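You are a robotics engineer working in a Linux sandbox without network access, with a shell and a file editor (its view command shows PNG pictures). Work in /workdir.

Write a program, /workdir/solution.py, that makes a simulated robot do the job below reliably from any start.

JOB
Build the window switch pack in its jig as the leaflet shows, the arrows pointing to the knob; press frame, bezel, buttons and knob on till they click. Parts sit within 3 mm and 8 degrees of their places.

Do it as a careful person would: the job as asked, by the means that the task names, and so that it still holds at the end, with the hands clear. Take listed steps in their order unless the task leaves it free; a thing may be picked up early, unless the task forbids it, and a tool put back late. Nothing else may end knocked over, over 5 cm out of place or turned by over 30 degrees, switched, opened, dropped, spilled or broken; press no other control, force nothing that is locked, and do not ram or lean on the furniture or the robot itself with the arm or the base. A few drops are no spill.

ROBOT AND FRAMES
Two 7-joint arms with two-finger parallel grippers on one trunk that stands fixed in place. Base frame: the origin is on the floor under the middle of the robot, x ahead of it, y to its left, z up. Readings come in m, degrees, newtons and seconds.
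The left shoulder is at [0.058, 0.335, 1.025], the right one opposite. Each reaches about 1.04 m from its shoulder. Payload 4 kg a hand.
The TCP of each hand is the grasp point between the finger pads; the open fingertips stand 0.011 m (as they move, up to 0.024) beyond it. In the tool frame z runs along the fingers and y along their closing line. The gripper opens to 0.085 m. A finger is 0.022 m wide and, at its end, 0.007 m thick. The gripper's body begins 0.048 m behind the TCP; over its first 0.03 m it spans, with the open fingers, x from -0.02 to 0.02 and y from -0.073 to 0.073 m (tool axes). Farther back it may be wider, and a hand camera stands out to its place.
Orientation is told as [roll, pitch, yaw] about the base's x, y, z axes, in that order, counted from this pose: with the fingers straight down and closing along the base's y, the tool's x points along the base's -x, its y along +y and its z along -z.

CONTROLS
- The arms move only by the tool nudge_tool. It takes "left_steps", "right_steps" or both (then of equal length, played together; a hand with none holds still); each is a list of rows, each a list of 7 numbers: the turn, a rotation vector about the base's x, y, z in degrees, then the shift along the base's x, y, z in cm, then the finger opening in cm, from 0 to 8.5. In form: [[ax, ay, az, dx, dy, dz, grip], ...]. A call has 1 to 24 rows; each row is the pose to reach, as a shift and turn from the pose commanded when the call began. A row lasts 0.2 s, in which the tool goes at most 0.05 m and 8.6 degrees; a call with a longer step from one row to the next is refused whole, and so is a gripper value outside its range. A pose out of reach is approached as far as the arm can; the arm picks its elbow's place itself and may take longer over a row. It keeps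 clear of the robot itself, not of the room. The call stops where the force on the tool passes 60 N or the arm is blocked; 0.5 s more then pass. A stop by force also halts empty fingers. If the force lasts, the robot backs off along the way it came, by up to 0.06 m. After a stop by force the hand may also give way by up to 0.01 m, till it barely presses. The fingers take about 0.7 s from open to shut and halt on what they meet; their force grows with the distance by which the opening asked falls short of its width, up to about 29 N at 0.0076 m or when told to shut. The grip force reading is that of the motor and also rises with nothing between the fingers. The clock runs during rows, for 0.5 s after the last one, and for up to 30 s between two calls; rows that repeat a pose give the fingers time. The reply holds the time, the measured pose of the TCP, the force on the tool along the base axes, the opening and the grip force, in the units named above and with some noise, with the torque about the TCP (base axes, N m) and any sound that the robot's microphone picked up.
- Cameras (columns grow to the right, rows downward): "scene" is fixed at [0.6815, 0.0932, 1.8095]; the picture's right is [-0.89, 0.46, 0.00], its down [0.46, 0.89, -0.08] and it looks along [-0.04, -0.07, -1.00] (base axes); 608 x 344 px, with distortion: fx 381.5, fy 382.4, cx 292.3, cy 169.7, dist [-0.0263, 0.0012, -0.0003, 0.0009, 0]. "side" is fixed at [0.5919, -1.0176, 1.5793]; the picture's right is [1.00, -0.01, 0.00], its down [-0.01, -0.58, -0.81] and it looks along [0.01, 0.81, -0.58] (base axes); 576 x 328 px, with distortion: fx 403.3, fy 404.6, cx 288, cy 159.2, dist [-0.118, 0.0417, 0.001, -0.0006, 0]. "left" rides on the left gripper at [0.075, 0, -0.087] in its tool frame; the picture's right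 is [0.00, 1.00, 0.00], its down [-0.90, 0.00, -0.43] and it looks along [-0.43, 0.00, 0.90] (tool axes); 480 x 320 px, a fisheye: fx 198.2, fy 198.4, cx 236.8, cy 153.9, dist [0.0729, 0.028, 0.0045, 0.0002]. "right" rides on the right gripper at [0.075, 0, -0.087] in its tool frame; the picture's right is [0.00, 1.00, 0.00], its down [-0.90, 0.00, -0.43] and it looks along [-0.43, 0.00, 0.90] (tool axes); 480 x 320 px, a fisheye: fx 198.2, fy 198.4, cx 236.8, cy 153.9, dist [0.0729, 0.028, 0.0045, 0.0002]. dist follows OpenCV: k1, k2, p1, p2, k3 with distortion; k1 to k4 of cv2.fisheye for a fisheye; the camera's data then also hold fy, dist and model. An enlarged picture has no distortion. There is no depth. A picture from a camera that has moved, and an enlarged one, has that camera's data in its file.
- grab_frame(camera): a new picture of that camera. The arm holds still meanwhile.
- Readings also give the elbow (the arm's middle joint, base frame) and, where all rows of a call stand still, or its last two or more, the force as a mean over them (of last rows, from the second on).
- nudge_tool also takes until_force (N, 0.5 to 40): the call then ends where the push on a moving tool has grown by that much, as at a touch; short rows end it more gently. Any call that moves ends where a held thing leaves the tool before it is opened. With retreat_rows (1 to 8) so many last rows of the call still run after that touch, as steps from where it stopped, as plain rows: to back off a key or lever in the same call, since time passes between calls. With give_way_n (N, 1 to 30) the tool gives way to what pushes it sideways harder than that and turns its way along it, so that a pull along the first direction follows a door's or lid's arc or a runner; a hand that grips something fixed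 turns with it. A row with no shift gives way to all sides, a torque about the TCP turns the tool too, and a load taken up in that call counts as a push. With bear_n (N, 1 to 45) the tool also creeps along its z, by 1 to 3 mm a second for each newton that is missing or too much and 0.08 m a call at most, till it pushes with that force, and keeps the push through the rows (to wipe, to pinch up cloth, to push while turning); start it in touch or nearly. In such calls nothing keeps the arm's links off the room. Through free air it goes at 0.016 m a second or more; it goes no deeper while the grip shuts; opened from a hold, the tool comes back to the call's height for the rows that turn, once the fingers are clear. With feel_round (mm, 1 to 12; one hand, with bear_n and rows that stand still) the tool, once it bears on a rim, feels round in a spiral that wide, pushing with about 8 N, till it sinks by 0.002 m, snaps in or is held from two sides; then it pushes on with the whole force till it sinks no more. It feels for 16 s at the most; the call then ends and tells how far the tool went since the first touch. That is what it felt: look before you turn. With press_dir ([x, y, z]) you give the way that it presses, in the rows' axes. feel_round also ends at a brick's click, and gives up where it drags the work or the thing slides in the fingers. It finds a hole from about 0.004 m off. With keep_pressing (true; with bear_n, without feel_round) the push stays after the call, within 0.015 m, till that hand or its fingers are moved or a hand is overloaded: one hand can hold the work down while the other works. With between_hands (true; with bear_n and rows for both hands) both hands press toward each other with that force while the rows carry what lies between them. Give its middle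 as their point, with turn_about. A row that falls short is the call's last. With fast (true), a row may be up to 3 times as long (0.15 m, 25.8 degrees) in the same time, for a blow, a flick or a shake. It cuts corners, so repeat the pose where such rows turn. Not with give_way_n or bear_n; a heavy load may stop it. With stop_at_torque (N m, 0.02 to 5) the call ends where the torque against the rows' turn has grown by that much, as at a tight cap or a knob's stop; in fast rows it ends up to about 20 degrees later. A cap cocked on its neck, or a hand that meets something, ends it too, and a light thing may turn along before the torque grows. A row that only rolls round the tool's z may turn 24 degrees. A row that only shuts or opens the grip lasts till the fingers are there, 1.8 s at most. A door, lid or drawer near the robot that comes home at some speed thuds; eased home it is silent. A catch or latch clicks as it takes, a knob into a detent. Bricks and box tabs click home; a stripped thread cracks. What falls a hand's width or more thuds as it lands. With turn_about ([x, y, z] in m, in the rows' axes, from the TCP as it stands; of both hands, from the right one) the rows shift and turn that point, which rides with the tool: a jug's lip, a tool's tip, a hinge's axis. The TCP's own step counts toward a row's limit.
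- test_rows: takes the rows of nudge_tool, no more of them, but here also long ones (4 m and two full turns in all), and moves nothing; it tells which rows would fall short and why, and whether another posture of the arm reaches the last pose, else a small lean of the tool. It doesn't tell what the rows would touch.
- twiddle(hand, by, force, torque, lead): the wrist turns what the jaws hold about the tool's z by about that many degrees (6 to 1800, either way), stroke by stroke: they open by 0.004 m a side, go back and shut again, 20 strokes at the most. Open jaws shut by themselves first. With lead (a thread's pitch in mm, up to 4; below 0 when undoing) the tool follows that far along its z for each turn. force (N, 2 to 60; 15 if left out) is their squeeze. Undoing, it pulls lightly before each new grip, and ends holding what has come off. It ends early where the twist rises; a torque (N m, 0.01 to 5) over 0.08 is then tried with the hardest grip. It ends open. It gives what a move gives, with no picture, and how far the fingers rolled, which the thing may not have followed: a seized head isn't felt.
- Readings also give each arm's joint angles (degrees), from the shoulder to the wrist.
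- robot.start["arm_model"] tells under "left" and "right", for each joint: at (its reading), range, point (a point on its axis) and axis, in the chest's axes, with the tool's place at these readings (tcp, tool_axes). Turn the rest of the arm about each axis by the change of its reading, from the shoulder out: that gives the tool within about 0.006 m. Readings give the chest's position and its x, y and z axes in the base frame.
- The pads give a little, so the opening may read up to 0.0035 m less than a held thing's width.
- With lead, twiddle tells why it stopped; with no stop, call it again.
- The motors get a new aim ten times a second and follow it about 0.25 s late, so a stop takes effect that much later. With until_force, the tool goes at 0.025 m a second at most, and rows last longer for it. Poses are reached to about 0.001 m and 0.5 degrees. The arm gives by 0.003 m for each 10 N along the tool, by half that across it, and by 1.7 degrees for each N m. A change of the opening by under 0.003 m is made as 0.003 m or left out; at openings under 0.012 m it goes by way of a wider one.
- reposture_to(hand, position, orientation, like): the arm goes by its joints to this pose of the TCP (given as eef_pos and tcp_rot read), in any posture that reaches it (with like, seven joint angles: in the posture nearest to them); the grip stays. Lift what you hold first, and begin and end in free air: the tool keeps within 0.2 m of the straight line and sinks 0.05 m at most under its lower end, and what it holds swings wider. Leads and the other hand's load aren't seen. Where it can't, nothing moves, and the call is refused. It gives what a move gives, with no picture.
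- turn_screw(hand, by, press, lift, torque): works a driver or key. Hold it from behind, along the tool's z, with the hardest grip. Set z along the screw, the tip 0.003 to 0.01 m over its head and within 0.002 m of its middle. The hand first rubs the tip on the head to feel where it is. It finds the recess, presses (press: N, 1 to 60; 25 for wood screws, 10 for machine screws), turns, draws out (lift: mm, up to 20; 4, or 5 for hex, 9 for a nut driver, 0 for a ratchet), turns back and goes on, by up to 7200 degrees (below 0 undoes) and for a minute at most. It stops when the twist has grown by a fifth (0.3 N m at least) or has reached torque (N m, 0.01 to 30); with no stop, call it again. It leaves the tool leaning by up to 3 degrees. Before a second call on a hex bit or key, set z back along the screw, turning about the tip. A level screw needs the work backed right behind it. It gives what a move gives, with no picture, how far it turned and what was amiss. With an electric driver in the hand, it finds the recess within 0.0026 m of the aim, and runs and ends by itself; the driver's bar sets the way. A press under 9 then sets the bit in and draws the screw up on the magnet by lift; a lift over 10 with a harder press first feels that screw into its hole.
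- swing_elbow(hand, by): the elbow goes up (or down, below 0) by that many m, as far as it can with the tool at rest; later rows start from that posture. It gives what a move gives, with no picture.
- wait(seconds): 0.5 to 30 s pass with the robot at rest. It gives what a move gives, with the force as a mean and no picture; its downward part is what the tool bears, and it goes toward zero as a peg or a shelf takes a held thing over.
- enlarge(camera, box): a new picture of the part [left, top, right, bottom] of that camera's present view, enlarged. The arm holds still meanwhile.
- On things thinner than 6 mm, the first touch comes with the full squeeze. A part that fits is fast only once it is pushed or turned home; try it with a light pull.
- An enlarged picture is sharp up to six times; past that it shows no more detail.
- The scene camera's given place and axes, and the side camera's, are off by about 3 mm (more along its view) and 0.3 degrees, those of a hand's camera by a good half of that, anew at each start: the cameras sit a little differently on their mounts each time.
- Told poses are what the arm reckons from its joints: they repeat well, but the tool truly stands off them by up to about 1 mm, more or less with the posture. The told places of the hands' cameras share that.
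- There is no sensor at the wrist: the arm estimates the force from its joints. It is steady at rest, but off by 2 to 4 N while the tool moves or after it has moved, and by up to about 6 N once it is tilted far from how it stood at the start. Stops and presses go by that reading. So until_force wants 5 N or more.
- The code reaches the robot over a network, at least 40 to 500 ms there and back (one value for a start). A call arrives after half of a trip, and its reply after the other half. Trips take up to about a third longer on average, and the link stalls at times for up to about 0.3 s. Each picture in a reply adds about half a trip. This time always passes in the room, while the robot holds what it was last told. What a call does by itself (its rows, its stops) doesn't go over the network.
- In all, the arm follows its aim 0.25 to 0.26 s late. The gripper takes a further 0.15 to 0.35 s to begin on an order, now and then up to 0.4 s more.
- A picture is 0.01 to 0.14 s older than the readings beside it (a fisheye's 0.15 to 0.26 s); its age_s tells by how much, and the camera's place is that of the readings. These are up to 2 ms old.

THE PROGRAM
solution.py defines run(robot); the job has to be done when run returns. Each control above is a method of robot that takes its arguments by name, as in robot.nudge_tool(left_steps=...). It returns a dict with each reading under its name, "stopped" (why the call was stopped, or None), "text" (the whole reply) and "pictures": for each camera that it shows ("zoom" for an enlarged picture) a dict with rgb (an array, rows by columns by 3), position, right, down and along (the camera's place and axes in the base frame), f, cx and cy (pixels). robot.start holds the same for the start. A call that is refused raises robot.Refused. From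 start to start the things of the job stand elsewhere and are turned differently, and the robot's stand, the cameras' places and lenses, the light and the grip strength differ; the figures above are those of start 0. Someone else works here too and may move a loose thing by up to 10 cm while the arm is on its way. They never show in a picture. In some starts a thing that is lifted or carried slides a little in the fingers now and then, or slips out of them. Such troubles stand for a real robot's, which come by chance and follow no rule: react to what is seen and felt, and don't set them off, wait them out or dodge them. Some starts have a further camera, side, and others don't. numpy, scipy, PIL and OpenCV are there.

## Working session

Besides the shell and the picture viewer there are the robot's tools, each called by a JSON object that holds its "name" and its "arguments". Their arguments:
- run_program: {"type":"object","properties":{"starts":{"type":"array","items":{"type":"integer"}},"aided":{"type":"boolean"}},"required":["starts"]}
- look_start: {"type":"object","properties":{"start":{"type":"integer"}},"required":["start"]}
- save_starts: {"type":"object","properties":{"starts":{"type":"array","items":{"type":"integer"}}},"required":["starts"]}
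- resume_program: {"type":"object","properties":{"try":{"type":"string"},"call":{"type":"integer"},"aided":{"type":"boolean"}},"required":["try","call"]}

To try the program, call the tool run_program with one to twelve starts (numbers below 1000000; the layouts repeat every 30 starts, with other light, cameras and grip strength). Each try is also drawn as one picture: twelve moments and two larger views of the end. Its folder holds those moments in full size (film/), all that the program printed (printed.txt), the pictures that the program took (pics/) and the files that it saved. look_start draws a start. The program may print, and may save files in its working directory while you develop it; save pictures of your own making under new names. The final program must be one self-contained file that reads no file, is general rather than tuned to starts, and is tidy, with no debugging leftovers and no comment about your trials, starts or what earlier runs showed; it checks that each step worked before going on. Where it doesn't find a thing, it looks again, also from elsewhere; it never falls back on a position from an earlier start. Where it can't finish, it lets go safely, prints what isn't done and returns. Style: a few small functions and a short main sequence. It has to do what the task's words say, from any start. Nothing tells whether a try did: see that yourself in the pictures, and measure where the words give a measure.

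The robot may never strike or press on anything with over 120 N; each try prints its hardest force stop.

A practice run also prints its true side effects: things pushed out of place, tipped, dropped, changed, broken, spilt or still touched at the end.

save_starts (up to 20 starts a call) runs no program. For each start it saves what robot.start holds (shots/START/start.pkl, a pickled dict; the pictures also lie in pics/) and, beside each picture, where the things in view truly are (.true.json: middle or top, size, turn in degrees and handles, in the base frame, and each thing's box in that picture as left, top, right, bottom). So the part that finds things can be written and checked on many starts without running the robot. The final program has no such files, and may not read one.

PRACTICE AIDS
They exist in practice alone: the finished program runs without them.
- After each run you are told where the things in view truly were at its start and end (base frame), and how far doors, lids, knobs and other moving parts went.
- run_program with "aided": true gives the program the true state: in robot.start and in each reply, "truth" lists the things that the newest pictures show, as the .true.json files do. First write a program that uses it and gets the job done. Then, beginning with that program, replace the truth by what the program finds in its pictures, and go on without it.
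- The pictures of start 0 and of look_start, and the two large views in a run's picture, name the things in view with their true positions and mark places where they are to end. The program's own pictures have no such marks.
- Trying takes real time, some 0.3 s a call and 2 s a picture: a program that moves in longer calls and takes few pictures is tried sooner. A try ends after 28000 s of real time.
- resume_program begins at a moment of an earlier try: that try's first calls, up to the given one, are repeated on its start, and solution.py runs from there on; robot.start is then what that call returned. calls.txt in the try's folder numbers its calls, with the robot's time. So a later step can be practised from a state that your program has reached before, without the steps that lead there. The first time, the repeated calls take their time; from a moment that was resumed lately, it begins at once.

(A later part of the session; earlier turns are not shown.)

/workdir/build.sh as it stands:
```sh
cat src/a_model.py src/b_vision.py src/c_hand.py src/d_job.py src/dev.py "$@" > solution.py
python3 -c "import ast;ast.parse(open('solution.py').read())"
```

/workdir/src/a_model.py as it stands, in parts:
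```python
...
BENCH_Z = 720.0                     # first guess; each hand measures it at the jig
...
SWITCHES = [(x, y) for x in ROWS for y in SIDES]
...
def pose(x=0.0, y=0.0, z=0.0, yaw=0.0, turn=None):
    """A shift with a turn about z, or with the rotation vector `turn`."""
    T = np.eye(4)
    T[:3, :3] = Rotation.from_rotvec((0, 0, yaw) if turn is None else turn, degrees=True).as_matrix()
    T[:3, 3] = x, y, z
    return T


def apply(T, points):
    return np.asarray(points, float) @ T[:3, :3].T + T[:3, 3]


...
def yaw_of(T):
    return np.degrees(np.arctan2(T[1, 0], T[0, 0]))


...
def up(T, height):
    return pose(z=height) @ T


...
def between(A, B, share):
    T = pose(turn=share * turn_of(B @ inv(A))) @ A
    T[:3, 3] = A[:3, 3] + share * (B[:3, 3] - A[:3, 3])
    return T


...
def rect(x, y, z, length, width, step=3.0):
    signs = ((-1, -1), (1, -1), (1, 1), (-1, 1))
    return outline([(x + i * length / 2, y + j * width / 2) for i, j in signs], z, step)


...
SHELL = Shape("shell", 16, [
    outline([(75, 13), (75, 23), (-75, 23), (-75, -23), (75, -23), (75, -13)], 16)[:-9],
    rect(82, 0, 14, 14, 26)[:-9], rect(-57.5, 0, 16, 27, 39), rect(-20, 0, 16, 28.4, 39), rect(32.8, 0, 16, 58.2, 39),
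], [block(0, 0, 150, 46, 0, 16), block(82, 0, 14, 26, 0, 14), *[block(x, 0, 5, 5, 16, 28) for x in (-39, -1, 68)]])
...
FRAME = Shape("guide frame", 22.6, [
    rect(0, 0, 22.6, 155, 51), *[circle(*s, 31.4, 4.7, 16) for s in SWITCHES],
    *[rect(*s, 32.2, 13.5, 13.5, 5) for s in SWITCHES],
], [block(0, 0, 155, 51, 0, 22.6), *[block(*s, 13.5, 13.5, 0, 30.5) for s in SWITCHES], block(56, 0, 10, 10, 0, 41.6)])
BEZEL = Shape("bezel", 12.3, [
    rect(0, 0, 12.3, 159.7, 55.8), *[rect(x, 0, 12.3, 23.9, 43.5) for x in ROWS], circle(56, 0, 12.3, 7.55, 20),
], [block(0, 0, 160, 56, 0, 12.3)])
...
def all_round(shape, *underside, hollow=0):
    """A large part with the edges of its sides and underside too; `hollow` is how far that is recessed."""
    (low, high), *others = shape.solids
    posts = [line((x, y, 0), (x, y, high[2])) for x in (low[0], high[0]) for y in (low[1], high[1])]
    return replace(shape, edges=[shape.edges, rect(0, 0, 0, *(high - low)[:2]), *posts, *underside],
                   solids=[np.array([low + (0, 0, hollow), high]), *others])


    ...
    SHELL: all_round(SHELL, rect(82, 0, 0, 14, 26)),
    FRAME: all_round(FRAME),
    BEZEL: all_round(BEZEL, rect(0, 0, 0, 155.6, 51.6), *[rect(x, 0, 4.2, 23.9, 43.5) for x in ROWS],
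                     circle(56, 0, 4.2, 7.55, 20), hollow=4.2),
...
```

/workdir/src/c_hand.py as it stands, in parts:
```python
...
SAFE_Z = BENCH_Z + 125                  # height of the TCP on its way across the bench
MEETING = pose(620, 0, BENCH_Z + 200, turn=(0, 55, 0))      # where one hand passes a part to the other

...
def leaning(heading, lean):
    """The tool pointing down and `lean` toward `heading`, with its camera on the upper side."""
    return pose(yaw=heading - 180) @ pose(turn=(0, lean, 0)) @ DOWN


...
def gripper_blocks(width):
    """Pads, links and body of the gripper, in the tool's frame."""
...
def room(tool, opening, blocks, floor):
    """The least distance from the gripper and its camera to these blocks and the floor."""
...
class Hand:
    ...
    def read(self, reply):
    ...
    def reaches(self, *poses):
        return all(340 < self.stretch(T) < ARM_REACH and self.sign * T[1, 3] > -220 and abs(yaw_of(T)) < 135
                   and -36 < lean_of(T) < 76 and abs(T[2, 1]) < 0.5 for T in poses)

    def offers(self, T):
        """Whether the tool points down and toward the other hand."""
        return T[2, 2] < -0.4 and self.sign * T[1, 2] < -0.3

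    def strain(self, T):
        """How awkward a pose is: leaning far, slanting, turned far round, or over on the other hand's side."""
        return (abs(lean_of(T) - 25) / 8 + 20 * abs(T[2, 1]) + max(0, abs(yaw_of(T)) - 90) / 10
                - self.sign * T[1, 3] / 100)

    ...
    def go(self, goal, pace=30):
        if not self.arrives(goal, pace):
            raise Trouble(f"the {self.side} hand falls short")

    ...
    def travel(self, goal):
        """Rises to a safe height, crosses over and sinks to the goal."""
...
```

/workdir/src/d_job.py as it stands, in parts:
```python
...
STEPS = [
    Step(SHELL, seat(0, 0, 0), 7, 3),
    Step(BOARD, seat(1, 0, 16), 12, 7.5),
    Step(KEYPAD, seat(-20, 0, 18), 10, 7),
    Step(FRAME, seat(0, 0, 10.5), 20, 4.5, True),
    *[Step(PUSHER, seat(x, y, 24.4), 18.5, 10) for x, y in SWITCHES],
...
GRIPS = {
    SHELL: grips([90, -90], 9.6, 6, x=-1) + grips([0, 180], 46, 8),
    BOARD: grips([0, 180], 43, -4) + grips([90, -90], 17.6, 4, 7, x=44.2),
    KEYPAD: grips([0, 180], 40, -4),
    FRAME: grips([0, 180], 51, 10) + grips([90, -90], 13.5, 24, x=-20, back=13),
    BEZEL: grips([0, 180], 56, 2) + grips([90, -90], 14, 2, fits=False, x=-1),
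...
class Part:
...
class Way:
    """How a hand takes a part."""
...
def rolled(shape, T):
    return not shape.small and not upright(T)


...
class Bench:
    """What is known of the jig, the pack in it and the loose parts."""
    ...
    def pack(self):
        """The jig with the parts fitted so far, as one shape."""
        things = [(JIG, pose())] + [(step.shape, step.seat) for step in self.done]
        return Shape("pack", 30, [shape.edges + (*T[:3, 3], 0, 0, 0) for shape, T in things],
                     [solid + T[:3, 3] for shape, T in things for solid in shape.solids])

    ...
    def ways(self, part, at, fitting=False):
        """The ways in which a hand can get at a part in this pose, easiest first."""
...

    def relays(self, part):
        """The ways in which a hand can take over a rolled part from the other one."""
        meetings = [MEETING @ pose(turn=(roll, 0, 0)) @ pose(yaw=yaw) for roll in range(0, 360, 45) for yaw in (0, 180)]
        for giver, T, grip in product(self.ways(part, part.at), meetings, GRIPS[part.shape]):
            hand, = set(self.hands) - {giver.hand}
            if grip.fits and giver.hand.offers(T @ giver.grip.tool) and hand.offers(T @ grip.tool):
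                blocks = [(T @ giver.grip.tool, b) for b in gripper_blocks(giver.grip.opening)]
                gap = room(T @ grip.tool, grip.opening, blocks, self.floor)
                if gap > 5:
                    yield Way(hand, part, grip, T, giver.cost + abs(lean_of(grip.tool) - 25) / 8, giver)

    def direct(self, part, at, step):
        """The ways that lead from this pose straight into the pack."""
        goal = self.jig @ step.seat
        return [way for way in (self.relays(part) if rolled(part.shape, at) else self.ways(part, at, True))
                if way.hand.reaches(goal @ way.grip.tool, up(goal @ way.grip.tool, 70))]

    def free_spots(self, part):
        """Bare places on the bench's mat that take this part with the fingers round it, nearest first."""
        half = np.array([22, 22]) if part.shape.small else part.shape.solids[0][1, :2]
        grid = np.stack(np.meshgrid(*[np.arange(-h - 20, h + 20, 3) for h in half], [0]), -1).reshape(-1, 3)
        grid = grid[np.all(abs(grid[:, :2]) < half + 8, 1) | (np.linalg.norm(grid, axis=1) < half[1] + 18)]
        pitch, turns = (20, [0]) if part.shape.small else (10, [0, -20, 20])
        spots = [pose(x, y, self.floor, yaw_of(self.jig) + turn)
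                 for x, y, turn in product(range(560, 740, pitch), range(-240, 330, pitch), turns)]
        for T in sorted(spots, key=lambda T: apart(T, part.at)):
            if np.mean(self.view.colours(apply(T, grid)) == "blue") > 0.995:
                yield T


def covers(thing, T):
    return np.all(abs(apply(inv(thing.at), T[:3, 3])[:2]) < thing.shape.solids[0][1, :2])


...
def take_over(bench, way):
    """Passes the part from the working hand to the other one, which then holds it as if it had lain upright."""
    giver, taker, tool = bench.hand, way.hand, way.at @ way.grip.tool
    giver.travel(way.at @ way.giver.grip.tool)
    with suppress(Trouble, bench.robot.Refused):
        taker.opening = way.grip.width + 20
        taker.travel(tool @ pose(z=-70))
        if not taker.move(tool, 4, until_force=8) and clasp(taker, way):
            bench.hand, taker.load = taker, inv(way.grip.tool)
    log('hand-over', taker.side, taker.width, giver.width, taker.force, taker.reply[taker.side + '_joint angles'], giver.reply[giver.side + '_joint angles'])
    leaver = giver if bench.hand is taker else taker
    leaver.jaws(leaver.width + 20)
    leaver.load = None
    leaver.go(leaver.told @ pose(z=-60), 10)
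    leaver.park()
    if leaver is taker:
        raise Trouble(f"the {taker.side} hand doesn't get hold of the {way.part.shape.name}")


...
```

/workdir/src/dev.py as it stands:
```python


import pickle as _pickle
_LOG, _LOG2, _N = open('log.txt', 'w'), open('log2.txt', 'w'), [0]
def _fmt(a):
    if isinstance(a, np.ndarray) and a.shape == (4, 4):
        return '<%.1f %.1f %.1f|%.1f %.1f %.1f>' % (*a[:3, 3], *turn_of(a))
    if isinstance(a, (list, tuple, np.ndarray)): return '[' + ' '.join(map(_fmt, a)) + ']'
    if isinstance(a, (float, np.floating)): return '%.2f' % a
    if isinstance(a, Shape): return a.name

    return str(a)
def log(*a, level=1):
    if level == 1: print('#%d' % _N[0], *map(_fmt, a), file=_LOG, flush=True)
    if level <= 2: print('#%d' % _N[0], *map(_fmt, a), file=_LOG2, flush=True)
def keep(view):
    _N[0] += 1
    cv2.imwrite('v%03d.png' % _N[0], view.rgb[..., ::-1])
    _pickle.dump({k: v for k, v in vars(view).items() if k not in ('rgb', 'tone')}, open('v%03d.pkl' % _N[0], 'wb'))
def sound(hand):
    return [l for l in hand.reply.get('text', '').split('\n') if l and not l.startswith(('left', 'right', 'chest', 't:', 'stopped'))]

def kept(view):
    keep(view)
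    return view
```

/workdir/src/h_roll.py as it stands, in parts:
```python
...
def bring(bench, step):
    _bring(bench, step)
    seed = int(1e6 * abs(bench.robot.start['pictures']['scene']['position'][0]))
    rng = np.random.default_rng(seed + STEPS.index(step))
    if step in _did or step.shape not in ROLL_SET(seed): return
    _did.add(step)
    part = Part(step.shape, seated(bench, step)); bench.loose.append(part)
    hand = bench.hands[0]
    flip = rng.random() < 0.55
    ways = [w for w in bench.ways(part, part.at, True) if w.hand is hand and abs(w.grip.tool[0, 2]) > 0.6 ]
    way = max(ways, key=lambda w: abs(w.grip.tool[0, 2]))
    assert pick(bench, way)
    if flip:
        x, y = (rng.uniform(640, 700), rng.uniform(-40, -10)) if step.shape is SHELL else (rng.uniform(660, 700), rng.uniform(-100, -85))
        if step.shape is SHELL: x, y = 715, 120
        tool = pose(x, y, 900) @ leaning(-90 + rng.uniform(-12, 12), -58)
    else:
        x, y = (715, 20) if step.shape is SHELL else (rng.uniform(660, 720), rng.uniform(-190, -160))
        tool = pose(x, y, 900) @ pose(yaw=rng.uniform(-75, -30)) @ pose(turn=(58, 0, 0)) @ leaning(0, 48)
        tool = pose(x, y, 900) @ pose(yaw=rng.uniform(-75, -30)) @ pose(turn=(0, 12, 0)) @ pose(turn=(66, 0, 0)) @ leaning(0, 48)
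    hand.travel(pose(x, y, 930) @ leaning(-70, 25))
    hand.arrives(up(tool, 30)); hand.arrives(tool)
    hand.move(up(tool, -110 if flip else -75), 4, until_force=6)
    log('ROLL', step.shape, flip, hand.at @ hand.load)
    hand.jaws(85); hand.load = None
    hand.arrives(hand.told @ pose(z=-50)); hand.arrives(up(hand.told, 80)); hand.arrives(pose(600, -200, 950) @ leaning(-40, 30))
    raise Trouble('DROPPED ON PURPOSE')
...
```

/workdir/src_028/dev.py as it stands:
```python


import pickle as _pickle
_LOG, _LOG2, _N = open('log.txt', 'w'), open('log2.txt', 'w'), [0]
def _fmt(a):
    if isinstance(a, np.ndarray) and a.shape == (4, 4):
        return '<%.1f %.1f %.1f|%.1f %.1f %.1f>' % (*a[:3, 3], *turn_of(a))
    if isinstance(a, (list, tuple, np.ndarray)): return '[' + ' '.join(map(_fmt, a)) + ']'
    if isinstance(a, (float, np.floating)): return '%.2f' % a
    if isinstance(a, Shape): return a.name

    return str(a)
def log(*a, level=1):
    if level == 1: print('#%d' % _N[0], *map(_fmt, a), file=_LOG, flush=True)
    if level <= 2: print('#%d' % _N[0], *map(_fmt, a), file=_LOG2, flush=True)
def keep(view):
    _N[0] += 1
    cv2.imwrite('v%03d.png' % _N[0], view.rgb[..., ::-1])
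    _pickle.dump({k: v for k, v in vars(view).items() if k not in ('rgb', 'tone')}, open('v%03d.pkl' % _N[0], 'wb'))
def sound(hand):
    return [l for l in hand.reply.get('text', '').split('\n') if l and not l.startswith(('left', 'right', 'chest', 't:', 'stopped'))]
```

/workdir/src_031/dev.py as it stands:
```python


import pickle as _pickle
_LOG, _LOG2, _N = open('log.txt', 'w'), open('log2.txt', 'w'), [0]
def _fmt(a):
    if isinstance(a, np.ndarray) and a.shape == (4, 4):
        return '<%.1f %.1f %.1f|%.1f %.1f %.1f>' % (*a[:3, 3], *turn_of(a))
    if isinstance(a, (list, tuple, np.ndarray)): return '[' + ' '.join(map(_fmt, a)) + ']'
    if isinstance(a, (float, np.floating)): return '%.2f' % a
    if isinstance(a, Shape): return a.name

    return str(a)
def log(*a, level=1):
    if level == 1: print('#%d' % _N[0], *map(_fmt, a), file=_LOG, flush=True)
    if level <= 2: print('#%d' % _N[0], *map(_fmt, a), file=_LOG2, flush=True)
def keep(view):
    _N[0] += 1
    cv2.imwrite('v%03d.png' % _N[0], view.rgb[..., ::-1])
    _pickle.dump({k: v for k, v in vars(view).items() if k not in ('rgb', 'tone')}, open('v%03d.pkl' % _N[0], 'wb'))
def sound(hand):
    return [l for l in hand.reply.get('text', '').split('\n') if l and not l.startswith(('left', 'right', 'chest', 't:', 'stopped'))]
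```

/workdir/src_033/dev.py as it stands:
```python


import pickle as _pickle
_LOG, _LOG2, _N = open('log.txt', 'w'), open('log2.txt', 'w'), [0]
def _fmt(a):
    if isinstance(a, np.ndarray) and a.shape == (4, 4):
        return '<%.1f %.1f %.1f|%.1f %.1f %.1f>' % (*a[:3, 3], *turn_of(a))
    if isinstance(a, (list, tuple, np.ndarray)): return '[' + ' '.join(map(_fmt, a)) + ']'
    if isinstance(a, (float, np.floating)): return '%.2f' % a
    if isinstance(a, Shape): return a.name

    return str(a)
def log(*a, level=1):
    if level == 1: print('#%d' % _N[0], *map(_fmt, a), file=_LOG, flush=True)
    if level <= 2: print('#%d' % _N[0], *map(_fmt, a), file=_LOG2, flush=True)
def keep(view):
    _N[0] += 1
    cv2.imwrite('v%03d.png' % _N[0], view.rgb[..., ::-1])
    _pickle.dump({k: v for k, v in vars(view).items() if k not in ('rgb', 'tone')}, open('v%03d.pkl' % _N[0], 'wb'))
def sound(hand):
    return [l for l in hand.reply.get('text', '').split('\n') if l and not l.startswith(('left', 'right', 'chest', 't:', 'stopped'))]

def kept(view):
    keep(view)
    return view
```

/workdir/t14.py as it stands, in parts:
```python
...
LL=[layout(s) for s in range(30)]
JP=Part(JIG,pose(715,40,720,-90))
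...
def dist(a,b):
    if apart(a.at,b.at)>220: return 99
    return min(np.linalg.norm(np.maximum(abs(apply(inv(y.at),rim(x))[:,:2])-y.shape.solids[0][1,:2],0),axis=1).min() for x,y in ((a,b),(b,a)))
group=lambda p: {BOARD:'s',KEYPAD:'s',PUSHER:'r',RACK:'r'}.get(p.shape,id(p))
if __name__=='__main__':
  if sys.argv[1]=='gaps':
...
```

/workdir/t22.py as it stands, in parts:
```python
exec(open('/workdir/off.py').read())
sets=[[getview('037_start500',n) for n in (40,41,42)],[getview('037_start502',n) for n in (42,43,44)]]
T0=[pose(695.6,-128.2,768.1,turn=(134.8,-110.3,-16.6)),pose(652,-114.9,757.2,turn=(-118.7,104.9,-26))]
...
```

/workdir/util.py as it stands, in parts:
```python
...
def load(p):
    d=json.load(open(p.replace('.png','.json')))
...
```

```bash
cd /workdir && python3 - <<'EOF'
p='src/a_model.py'
s=open(p).read()
s=s.replace("    (low, high), *others = shape.solids\n","    low, high = shape.solids[0]\n")
s=s.replace("solids=[np.array([low + (0, 0, hollow), high]), *others])","solids=[np.maximum(solid, (-np.inf, -np.inf, hollow)) for solid in shape.solids])")
open(p,'w').write(s)
EOF
python3 t22.py; sed -n 25,40p t14.py | cut -c1-260
```

```text
19 9.60 2.20 [[0.82 0.73] [0.85 0.73]]
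20 9.60 2.20 [[0.89 0.77] [0.90 0.74]]
20.50 9.60 2.20 [[0.86 0.75] [0.89 0.73]]
21 9.60 2.20 [[0.83 0.75] [0.83 0.73]]
20.50 9 2.20 [[0.84 0.78] [0.79 0.73]]
20.50 10.20 2.20 [[0.91 0.78] [0.89 0.74]]
20.50 9.60 1.80 [[0.80 0.71] [0.80 0.68]]
20.50 9.60 2.60 [[0.80 0.69] [0.88 0.72]]
    sys.exit()
  rng=np.random.default_rng(int(sys.argv[1])); MOVE=float(sys.argv[2]); t0=time.time(); n=0
  robot=types.SimpleNamespace(start=pickle.load(open('shots/1/start.pkl','rb')))
  while time.time()-t0<float(sys.argv[3]):
    b=Bench(robot); b.jig=JP.at; ok=True
    for shapes in ([BOARD,KEYPAD],[SHELL],[RACK,PUSHER],[FRAME],[BEZEL],[RED],[GREEN],[ARROW],[ARROW],[ARROW],[ARROW],[KNOB]):
        for k in range(200):
            g=[p for p in LL[rng.integers(30)] if p.shape in shapes]
            if not g or (RACK in shapes and len(g)!=7): continue
            if len(shapes)==1: g=[g[rng.integers(len(g))]]
            c=g[0].at; D=c@pose(*rng.normal(0,8,2),0,rng.normal(0,4))@inv(c); g=[Part(p.shape,D@p.at) for p in g]
            if all(dist(p,o)>8 for p in g for o in b.loose+[JP]): b.loose+=g; break
        else: ok=False
    if not ok: continue
    def free(part):
        half=np.array([22,22]) if part.shape.small else part.shape.solids[0][1,:2]
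```

```bash
cd /workdir && python3 - <<'EOF'
p='src/a_model.py'
s=open(p).read()
s=s.replace("    FRAME: all_round(FRAME),\n","    FRAME: all_round(FRAME, rect(0, 0, 0, 150.6, 46.6), *[rect(*s, 20.1, 10.1, 10.1, 2) for s in SWITCHES], hollow=20.1),\n")
open(p,'w').write(s)
EOF
cat > t23.py <<'EOF'
exec(open('/workdir/t14.py').read().split("if __name__")[0])
rng=np.random.default_rng(0)
robot=types.SimpleNamespace(start=pickle.load(open('shots/1/start.pkl','rb')))
t0=time.time()
for shape in (SHELL,FRAME,BEZEL):
    step=[s for s in STEPS if s.shape is shape][0]; k=STEPS.index(step); row=[]
    for roll in {SHELL:(153,207,90,270),FRAME:(180,147,213,90,270),BEZEL:(180,155,205,90,270)}[shape]:
        ok=n=0
        while n<14:
            L=LL[rng.integers(30)]; b=Bench(robot); b.jig=JP.at; b.done=STEPS[:k]
            b.loose=[p for p in L if p.shape not in [s.shape for s in STEPS[:k+1]]]
            own=[p for p in L if p.shape is shape]
            if not own: continue
            src=own[0].at if shape is not BEZEL or rng.random()<.4 else pose(700,-160,720,-90)
            T=between(src,JP.at,rng.uniform(0,1)); T=pose(*T[:2,3]+rng.normal(0,15,2),720,yaw_of(T)+rng.normal(0,15))
            if any(dist(Part(shape,T),o)<2 for o in b.loose+[JP]): continue
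            T=T@pose(turn=(roll,0,0))@pose(z=-shape.top/2)
            pts=np.array([c for lo,hi in shape.solids for c in product(*zip(lo,hi))])
            T=up(T,720-apply(T,pts)[:,2].min())
            part=Part(shape,T); b.loose.append(part); n+=1
            ok+=bool(b.direct(part,T,step))
        row.append('%d:%d/%d'%(roll,ok,n))
    print(shape.name,row,round(time.time()-t0))
EOF
python3 t23.py
```

```text
shell ['153:0/14', '207:5/14', '90:6/14', '270:0/14'] 5
guide frame ['180:3/14', '147:0/14', '213:0/14', '90:14/14', '270:9/14'] 14
bezel ['180:0/14', '155:0/14', '205:1/14', '90:0/14', '270:1/14'] 22
```

```bash
cd /workdir && python3 - <<'EOF'
def sub(path, old, new):
    s = open(path).read()
    assert s.count(old) == 1, (path, old, s.count(old))
    open(path, 'w').write(s.replace(old, new))
def cut(path, a, b, new):
    s = open(path).read()
    i = s.index(a); j = s.index(b, i)
    open(path, 'w').write(s[:i] + new + s[j:])
cut('src/c_hand.py', '    def offers(self', '    def strain(self', '')
sub('src/c_hand.py', 'MEETING = pose(620, 0, BENCH_Z + 200, turn=(0, 55, 0))      # where', 'MEETING = (600, 0, BENCH_Z + 250)       # where')
sub('src/c_hand.py', 'abs(T[2, 1]) < 0.5 for T', 'abs(T[2, 1]) < 0.6 for T')
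cut('src/d_job.py', '    def relays(self', '    def free_spots', '''    def relays(self, part, fitting=False):
        """The ways in which a hand can take over a rolled part from the other one, easiest first."""
        found = []
        for giver, grip in product(self.ways(part, part.at), GRIPS[part.shape]):
            hand, T = self.hands[giver.hand is self.hands[0]], meeting(giver, grip)
            blocks = [(T @ giver.grip.tool, b) for b in gripper_blocks(giver.grip.opening)]
            if (grip.fits or not fitting) and room(T @ grip.tool, grip.opening + 10, blocks, self.floor) > 5:
                found.append(Way(hand, part, grip, T, giver.cost + 3 * (T @ grip.tool)[2, 2], giver))
        return sorted(found, key=lambda way: way.cost)

    def direct(self, part, at, step):
        """The ways that lead from this pose straight into the pack."""
        goal = self.jig @ step.seat
        return [way for way in (self.relays(part, True) if rolled(part.shape, at) else self.ways(part, at, True))
                if way.hand.reaches(goal @ way.grip.tool, up(goal @ way.grip.tool, 70))]

''')
sub('src/d_job.py', '''def covers(thing, T):''', '''def meeting(giver, grip):
    """The pose in which a part is passed over: the tools point at each other, rather down, their cameras ahead."""
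    tools = giver.grip.tool, grip.tool
    across = Rotation.align_vectors([(0, -giver.hand.sign, 0)], [tools[0][:3, 2] - tools[1][:3, 2]])[0]
    poses = [pose(*MEETING, turn=(0, pitch, 0)) @ pose(turn=across.as_rotvec(degrees=True)) for pitch in range(0, 360, 20)]
    return min(poses, key=lambda T: max((T @ tool)[2, 2] - (T @ tool)[0, 0] for tool in tools))


def covers(thing, T):''')
sub('src/d_job.py', '''    giver.travel(way.at @ way.giver.grip.tool)
''', '''    giver.travel(pose(*MEETING) @ pose(y=100 * giver.sign) @ leaning(0, 25))
    giver.go(way.at @ way.giver.grip.tool)
''')
sub('src/d_job.py', '''        taker.opening = way.grip.width + 20
        taker.travel(tool @ pose(z=-70))
''', '''        taker.opening = way.grip.opening + (10 if way.grip.width > 40 else 0)
        taker.go(tool @ pose(z=-70))
''')
EOF
python3 t23.py
```

```text
shell ['153:0/14', '207:11/14', '90:6/14', '270:1/14'] 8
guide frame ['180:14/14', '147:7/14', '213:14/14', '90:14/14', '270:14/14'] 33
bezel ['180:6/14', '155:4/14', '205:14/14', '90:9/14', '270:7/14'] 45
```

```bash
cd /workdir && grep "^#1[345] " runs/037_start502/log.txt | cut -c1-170 | head -8; echo; grep "examined guide\|locate guide\|shift\|TROUBLE" runs/037_start500/log.txt | sed 's/examined [a-z ]* \([0-9]\) <[^>]*>/ex \1/' | awk '!/ 0\.[0-5][0-9]$/' | sed -n '12,34p' | cut -c1-150; sed -i 's/if step.shape is SHELL: x, y = 715, 120/if step.shape is SHELL: x, y = 700, 30/; s/hand.travel(pose(x, y, 930) @ leaning(-70, 25))/hand.travel(pose(x - 60, y - 60, 930) @ leaning(-70, 0))/' src/h_roll.py && sh build.sh src/h_roll.py
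```

```text
#13 sight left <-0.1 -0.1 1.0|-0.0 -0.0 -0.2> 0.94
#14 locate shell left [[<0.2 1.0 0.0|-0.0 -0.0 -0.2> 0.80]]
#14 down <825.9 211.3 751.9|-173.3 -13.8 -38.4> 25.00 [0.02 0.82 -0.73] 656.16 [0.40 1.30 0.90]
#14 grip 9.60 10.10 39.60
#15 locate shell left []
#15 TROUBLE the shell doesn't sit in the hand as it should
#15 == 0 shell
#15 set down <825.9 211.6 751.6|-173.4 -14.0 -38.8> 25.20 [0.80 -0.60 9.00] [1.30 2.00 0.80] 9.60

#50 TROUBLE there is no way to get at the guide frame
#52 locate guide frame right []
#56 ex 3 <695.9 -127.9 768.4|134.8 -110.3 -16.6> [-0.09 0.19 -0.98] 0.92
#57 TROUBLE there is no way to get at the guide frame
#59 locate guide frame right []
#63 ex 3 <696.0 -127.7 768.6|-106.8 -130.7 7.4> [0.09 -0.19 -0.98] 0.91
#65 locate guide frame right [[<0.6 -0.1 2.2|0.1 -1.3 0.3> 0.65] [<39.5 0.6 0.4|0.7 0.7 0.5> 0.60]]
#67 locate guide frame right [[<39.8 0.6 3.6|-0.2 -1.2 0.2> 0.85] [<0.1 0.6 3.0|0.0 1.9 0.1> 0.74]]
#67 TROUBLE the guide frame doesn't sit in its place
#69 locate guide frame right [[<39.8 0.6 3.6|-0.1 -1.3 0.2> 0.85] [<0.1 0.6 3.0|-0.0 1.9 0.1> 0.74]]
#73 ex 3 <713.0 49.3 751.3|-0.8 1.1 90.2> [-0.02 0.00 1.00] 0.76
#85 shift guide frame right <713.0 49.3 751.3|-0.8 1.1 90.2> [-0.02 0.00 1.00] <630.0 -130.0 719.9|0.0 0.0 -69.7> [0.00 0.00 1.00]
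#86 locate guide frame right []
#86 TROUBLE the guide frame is no longer where it was
#88 locate guide frame right [[<39.8 0.7 3.7|-0.1 -1.4 0.2> 0.84] [<0.1 0.3 2.7|-0.6 1.7 0.2> 0.71]]
#92 ex 3 <713.3 48.7 750.3|-0.8 0.9 90.3> [-0.02 0.00 1.00] 0.76
#108 shift guide frame right <713.3 48.7 750.3|-0.8 0.9 90.3> [-0.02 0.00 1.00] <630.0 -130.0 719.9|0.0 0.0 -69.7> [0.00 0.00 1.00]
#109 locate guide frame right []
#109 TROUBLE the guide frame is no longer where it was
#111 locate guide frame right [[<39.8 0.6 3.6|-0.3 -1.1 0.2> 0.82] [<0.3 0.3 2.9|-0.5 1.7 0.2> 0.74]]
#115 ex 3 <714.9 44.4 746.0|-0.9 1.0 90.2> [-0.02 0.00 1.00] 0.82
#116 shift guide frame right <714.9 44.4 746.0|-0.9 1.0 90.2> [-0.02 0.00 1.00] <630.0 -130.0 719.9|0.0 0.0 -69.7> [0.00 0.00 1.00]
#117 locate guide frame right [[<-35.8 -0.9 -0.0|0.0 0.0 -0.1> 0.67]]
```

{"name": "run_program", "arguments": {"starts": [500,502,504,505]}}

```text
start 500: the program ran to its end; ended at 997 s after 520 calls; force stops 0; side effects: none; picture: runs/038_start500/film.png
truly, at the start (base frame, m): black base shell middle [0.858, 0.301, 0.734], turned -86.0 degrees; green circuit board middle [0.743, 0.222, 0.74], turned -101.0 degrees; grey keypad middle [0.664, 0.238, 0.737], turned -101.0 degrees; yellow pusher middle [0.599, 0.326, 0.736], turned -94.0 degrees; yellow pusher middle [0.597, 0.296, 0.736], turned -94.0 degrees; yellow pusher middle [0.595, 0.266, 0.736], turned -94.0 degrees; yellow pusher middle [0.593, 0.236, 0.736], turned -94.0 degrees; yellow pusher middle [0.591, 0.206, 0.736], turned -94.0 degrees; yellow pusher middle [0.589, 0.176, 0.736], turned -94.0 degrees; white guide frame middle [0.711, -0.208, 0.741], turned -93.0 degrees; silver bezel middle [0.826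, -0.195, 0.726], turned -83.0 degrees; red lock button middle [0.57, -0.039, 0.73], turned -45.0 degrees; green unlock button middle [0.598, -0.207, 0.73], turned -94.0 degrees; black window button middle [0.662, 0.06, 0.73], turned -71.0 degrees; black window button middle [0.6, 0.071, 0.73], turned -74.0 degrees; black window button middle [0.659, -0.075, 0.73], turned -116.0 degrees
truly, at the end (base frame, m): black base shell middle [0.715, 0.038, 0.744], turned -90.0 degrees; green circuit board middle [0.715, 0.044, 0.752], turned -90.0 degrees; grey keypad middle [0.714, 0.065, 0.751], turned -89.0 degrees; yellow pusher middle [0.599, 0.326, 0.736], turned -94.0 degrees; yellow pusher middle [0.597, 0.296, 0.736], turned -94.0 degrees; yellow pusher middle [0.595, 0.266, 0.736], turned -94.0 degrees; yellow pusher middle [0.593, 0.236, 0.736], turned -94.0 degrees; yellow pusher middle [0.591, 0.206, 0.736], turned -94.0 degrees; yellow pusher middle [0.589, 0.176, 0.736], turned -94.0 degrees; white guide frame middle [0.715, 0.045, 0.761], turned -90.0 degrees; silver bezel middle [0.715, 0.045, 0.766], turned -90.0 degrees; red lock button middle [0.57, -0.039, 0.73], turned -45.0 degrees; green unlock button middle [0.598, -0.207, 0.73], turned -94.0 degrees; black window button middle [0.662, 0.06, 0.73], turned -71.0 degrees; black window button middle [0.6, 0.071, 0.73], turned -74.0 degrees; black window button middle [0.658, -0.071, 0.73], turned -115.0 degrees
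Mishap with the shell: DROPPED ON PURPOSE
Mishap with the guide frame: DROPPED ON PURPOSE
Mishap with the bezel: DROPPED ON PURPOSE

start 502: the program ran to its end; ended at 981 s after 510 calls; force stops 0; side effects: none; picture: runs/038_start502/film.png
truly, at the start (base frame, m): black base shell middle [0.832, 0.204, 0.734], turned -81.0 degrees; green circuit board middle [0.741, 0.269, 0.74], turned -85.0 degrees; grey keypad middle [0.661, 0.263, 0.737], turned -85.0 degrees; yellow pusher middle [0.552, 0.305, 0.736], turned -81.0 degrees; yellow pusher middle [0.557, 0.275, 0.736], turned -81.0 degrees; yellow pusher middle [0.562, 0.245, 0.736], turned -81.0 degrees; yellow pusher middle [0.566, 0.216, 0.736], turned -81.0 degrees; yellow pusher middle [0.571, 0.186, 0.736], turned -81.0 degrees; yellow pusher middle [0.575, 0.156, 0.736], turned -81.0 degrees; white guide frame middle [0.688, -0.182, 0.741], turned -107.0 degrees; silver bezel middle [0.829, -0.139, 0.726], turned -78.0 degrees; red lock button middle [0.545, -0.122, 0.73], turned -72.0 degrees; green unlock button middle [0.592, -0.197, 0.73], turned -108.0 degrees; black window button middle [0.619, 0.094, 0.73], turned -56.0 degrees; black window button middle [0.568, 0.052, 0.73], turned -117.0 degrees; black window button middle [0.605, -0.041, 0.73], turned -104.0 degrees
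truly, at the end (base frame, m): black base shell middle [0.715, 0.038, 0.744], turned -90.0 degrees; green circuit board middle [0.714, 0.044, 0.752], turned -90.0 degrees; grey keypad middle [0.715, 0.065, 0.751], turned -90.0 degrees; yellow pusher middle [0.552, 0.305, 0.736], turned -81.0 degrees; yellow pusher middle [0.557, 0.275, 0.736], turned -81.0 degrees; yellow pusher middle [0.562, 0.245, 0.736], turned -81.0 degrees; yellow pusher middle [0.566, 0.216, 0.736], turned -81.0 degrees; yellow pusher middle [0.571, 0.186, 0.736], turned -81.0 degrees; yellow pusher middle [0.575, 0.156, 0.736], turned -81.0 degrees; white guide frame middle [0.715, 0.045, 0.761], turned -90.0 degrees; silver bezel middle [0.715, 0.045, 0.766], turned -90.0 degrees; red lock button middle [0.545, -0.122, 0.73], turned -72.0 degrees; green unlock button middle [0.592, -0.197, 0.73], turned -108.0 degrees; black window button middle [0.619, 0.094, 0.73], turned -56.0 degrees; black window button middle [0.568, 0.052, 0.73], turned -117.0 degrees; black window button middle [0.605, -0.041, 0.73], turned -104.0 degrees
Mishap with the guide frame: DROPPED ON PURPOSE
Mishap with the bezel: the fingers don't get down beside the bezel
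Mishap with the bezel: DROPPED ON PURPOSE

start 504: the program ran to its end; ended at 898 s after 498 calls; force stops 0; side effects: none; picture: runs/038_start504/film.png
truly, at the start (base frame, m): black base shell middle [0.838, 0.194, 0.734], turned -93.0 degrees; green circuit board middle [0.736, 0.234, 0.74], turned -98.0 degrees; grey keypad middle [0.657, 0.247, 0.737], turned -98.0 degrees; yellow pusher middle [0.587, 0.348, 0.736], turned -90.0 degrees; yellow pusher middle [0.587, 0.318, 0.736], turned -90.0 degrees; yellow pusher middle [0.587, 0.288, 0.736], turned -90.0 degrees; yellow pusher middle [0.587, 0.258, 0.736], turned -90.0 degrees; yellow pusher middle [0.587, 0.228, 0.736], turned -90.0 degrees; yellow pusher middle [0.587, 0.198, 0.736], turned -90.0 degrees; white guide frame middle [0.69, -0.182, 0.741], turned -82.0 degrees; silver bezel middle [0.852, -0.185, 0.726], turned -90.0 degrees; red lock button middle [0.581, -0.137, 0.73], turned -51.0 degrees; green unlock button middle [0.594, -0.236, 0.73], turned -107.0 degrees; black window button middle [0.636, 0.104, 0.73], turned -103.0 degrees; black window button middle [0.584, 0.046, 0.73], turned -69.0 degrees; black window button middle [0.628, -0.002, 0.73], turned -75.0 degrees
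truly, at the end (base frame, m): black base shell middle [0.758, 0.061, 0.749], turned 119.0 degrees; green circuit board middle [0.736, 0.234, 0.74], turned -98.0 degrees; grey keypad middle [0.657, 0.247, 0.737], turned -98.0 degrees; yellow pusher middle [0.587, 0.288, 0.736], turned -90.0 degrees; yellow pusher middle [0.587, 0.258, 0.736], turned -90.0 degrees; yellow pusher middle [0.587, 0.228, 0.736], turned -90.0 degrees; yellow pusher middle [0.587, 0.198, 0.736], turned -90.0 degrees; white guide frame middle [0.69, -0.182, 0.741], turned -82.0 degrees; silver bezel middle [0.852, -0.185, 0.726], turned -90.0 degrees; red lock button middle [0.581, -0.137, 0.73], turned -51.0 degrees; green unlock button middle [0.594, -0.236, 0.73], turned -107.0 degrees; black window button middle [0.636, 0.104, 0.73], turned -103.0 degrees; black window button middle [0.584, 0.046, 0.73], turned -69.0 degrees; black window button middle [0.628, -0.002, 0.73], turned -75.0 degrees; black window button middle [0.543, -0.069, 0.73], turned -57.0 degrees; round mirror knob middle [0.548, -0.282, 0.728], turned -93.0 degrees
Mishap with the shell: DROPPED ON PURPOSE
Mishap with the shell: there is no way to get at the shell
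Mishap with the shell: there is no way to get at the shell
Mishap with the shell: there is no way to get at the shell
Mishap with the shell: there is no way to get at the shell
Mishap with the shell: there is no way to get at the shell
Mishap with the shell: there is no way to get at the shell
Mishap with the shell: there is no way to get at the shell
Mishap with the shell: there is no way to get at the shell
Mishap with the shell: there is no way to get at the shell
Not done: shell, circuit board, keypad, guide frame, bezel (the shell could not be fitted)

start 505: the program ran to its end; ended at 603 s after 334 calls; force stops 0; side effects: none; picture: runs/038_start505/film.png
truly, at the start (base frame, m): black base shell middle [0.826, 0.286, 0.734], turned -107.0 degrees; green circuit board middle [0.737, 0.267, 0.74], turned -90.0 degrees; grey keypad middle [0.657, 0.268, 0.737], turned -90.0 degrees; yellow pusher middle [0.59, 0.34, 0.736], turned -103.0 degrees; yellow pusher middle [0.583, 0.31, 0.736], turned -103.0 degrees; yellow pusher middle [0.576, 0.281, 0.736], turned -103.0 degrees; yellow pusher middle [0.569, 0.252, 0.736], turned -103.0 degrees; yellow pusher middle [0.562, 0.223, 0.736], turned -103.0 degrees; yellow pusher middle [0.556, 0.194, 0.736], turned -103.0 degrees; white guide frame middle [0.693, -0.167, 0.741], turned -84.0 degrees; silver bezel middle [0.842, -0.194, 0.726], turned -83.0 degrees; red lock button middle [0.603, -0.144, 0.73], turned -94.0 degrees; green unlock button middle [0.553, -0.159, 0.73], turned -57.0 degrees; black window button middle [0.568, -0.017, 0.73], turned -100.0 degrees; black window button middle [0.563, 0.065, 0.73], turned -103.0 degrees; black window button middle [0.658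, -0.041, 0.73], turned -102.0 degrees
truly, at the end (base frame, m): black base shell middle [0.715, 0.038, 0.744], turned -90.0 degrees; green circuit board middle [0.715, 0.043, 0.752], turned -90.0 degrees; grey keypad middle [0.715, 0.065, 0.751], turned -90.0 degrees; yellow pusher middle [0.576, 0.281, 0.736], turned -103.0 degrees; yellow pusher middle [0.569, 0.252, 0.736], turned -103.0 degrees; yellow pusher middle [0.562, 0.223, 0.736], turned -103.0 degrees; yellow pusher middle [0.556, 0.194, 0.736], turned -103.0 degrees; white guide frame middle [0.715, 0.045, 0.761], turned -90.0 degrees; silver bezel middle [0.715, 0.045, 0.766], turned -90.0 degrees; red lock button middle [0.603, -0.144, 0.73], turned -94.0 degrees; green unlock button middle [0.553, -0.159, 0.73], turned -57.0 degrees; black window button middle [0.568, -0.017, 0.73], turned -100.0 degrees; black window button middle [0.563, 0.065, 0.73], turned -103.0 degrees; black window button middle [0.658, -0.041, 0.73], turned -102.0 degrees; black window button middle [0.542, -0.087, 0.73], turned -116.0 degrees; round mirror knob middle [0.586, -0.272, 0.728], turned -87.0 degrees
Mishap with the bezel: DROPPED ON PURPOSE
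```

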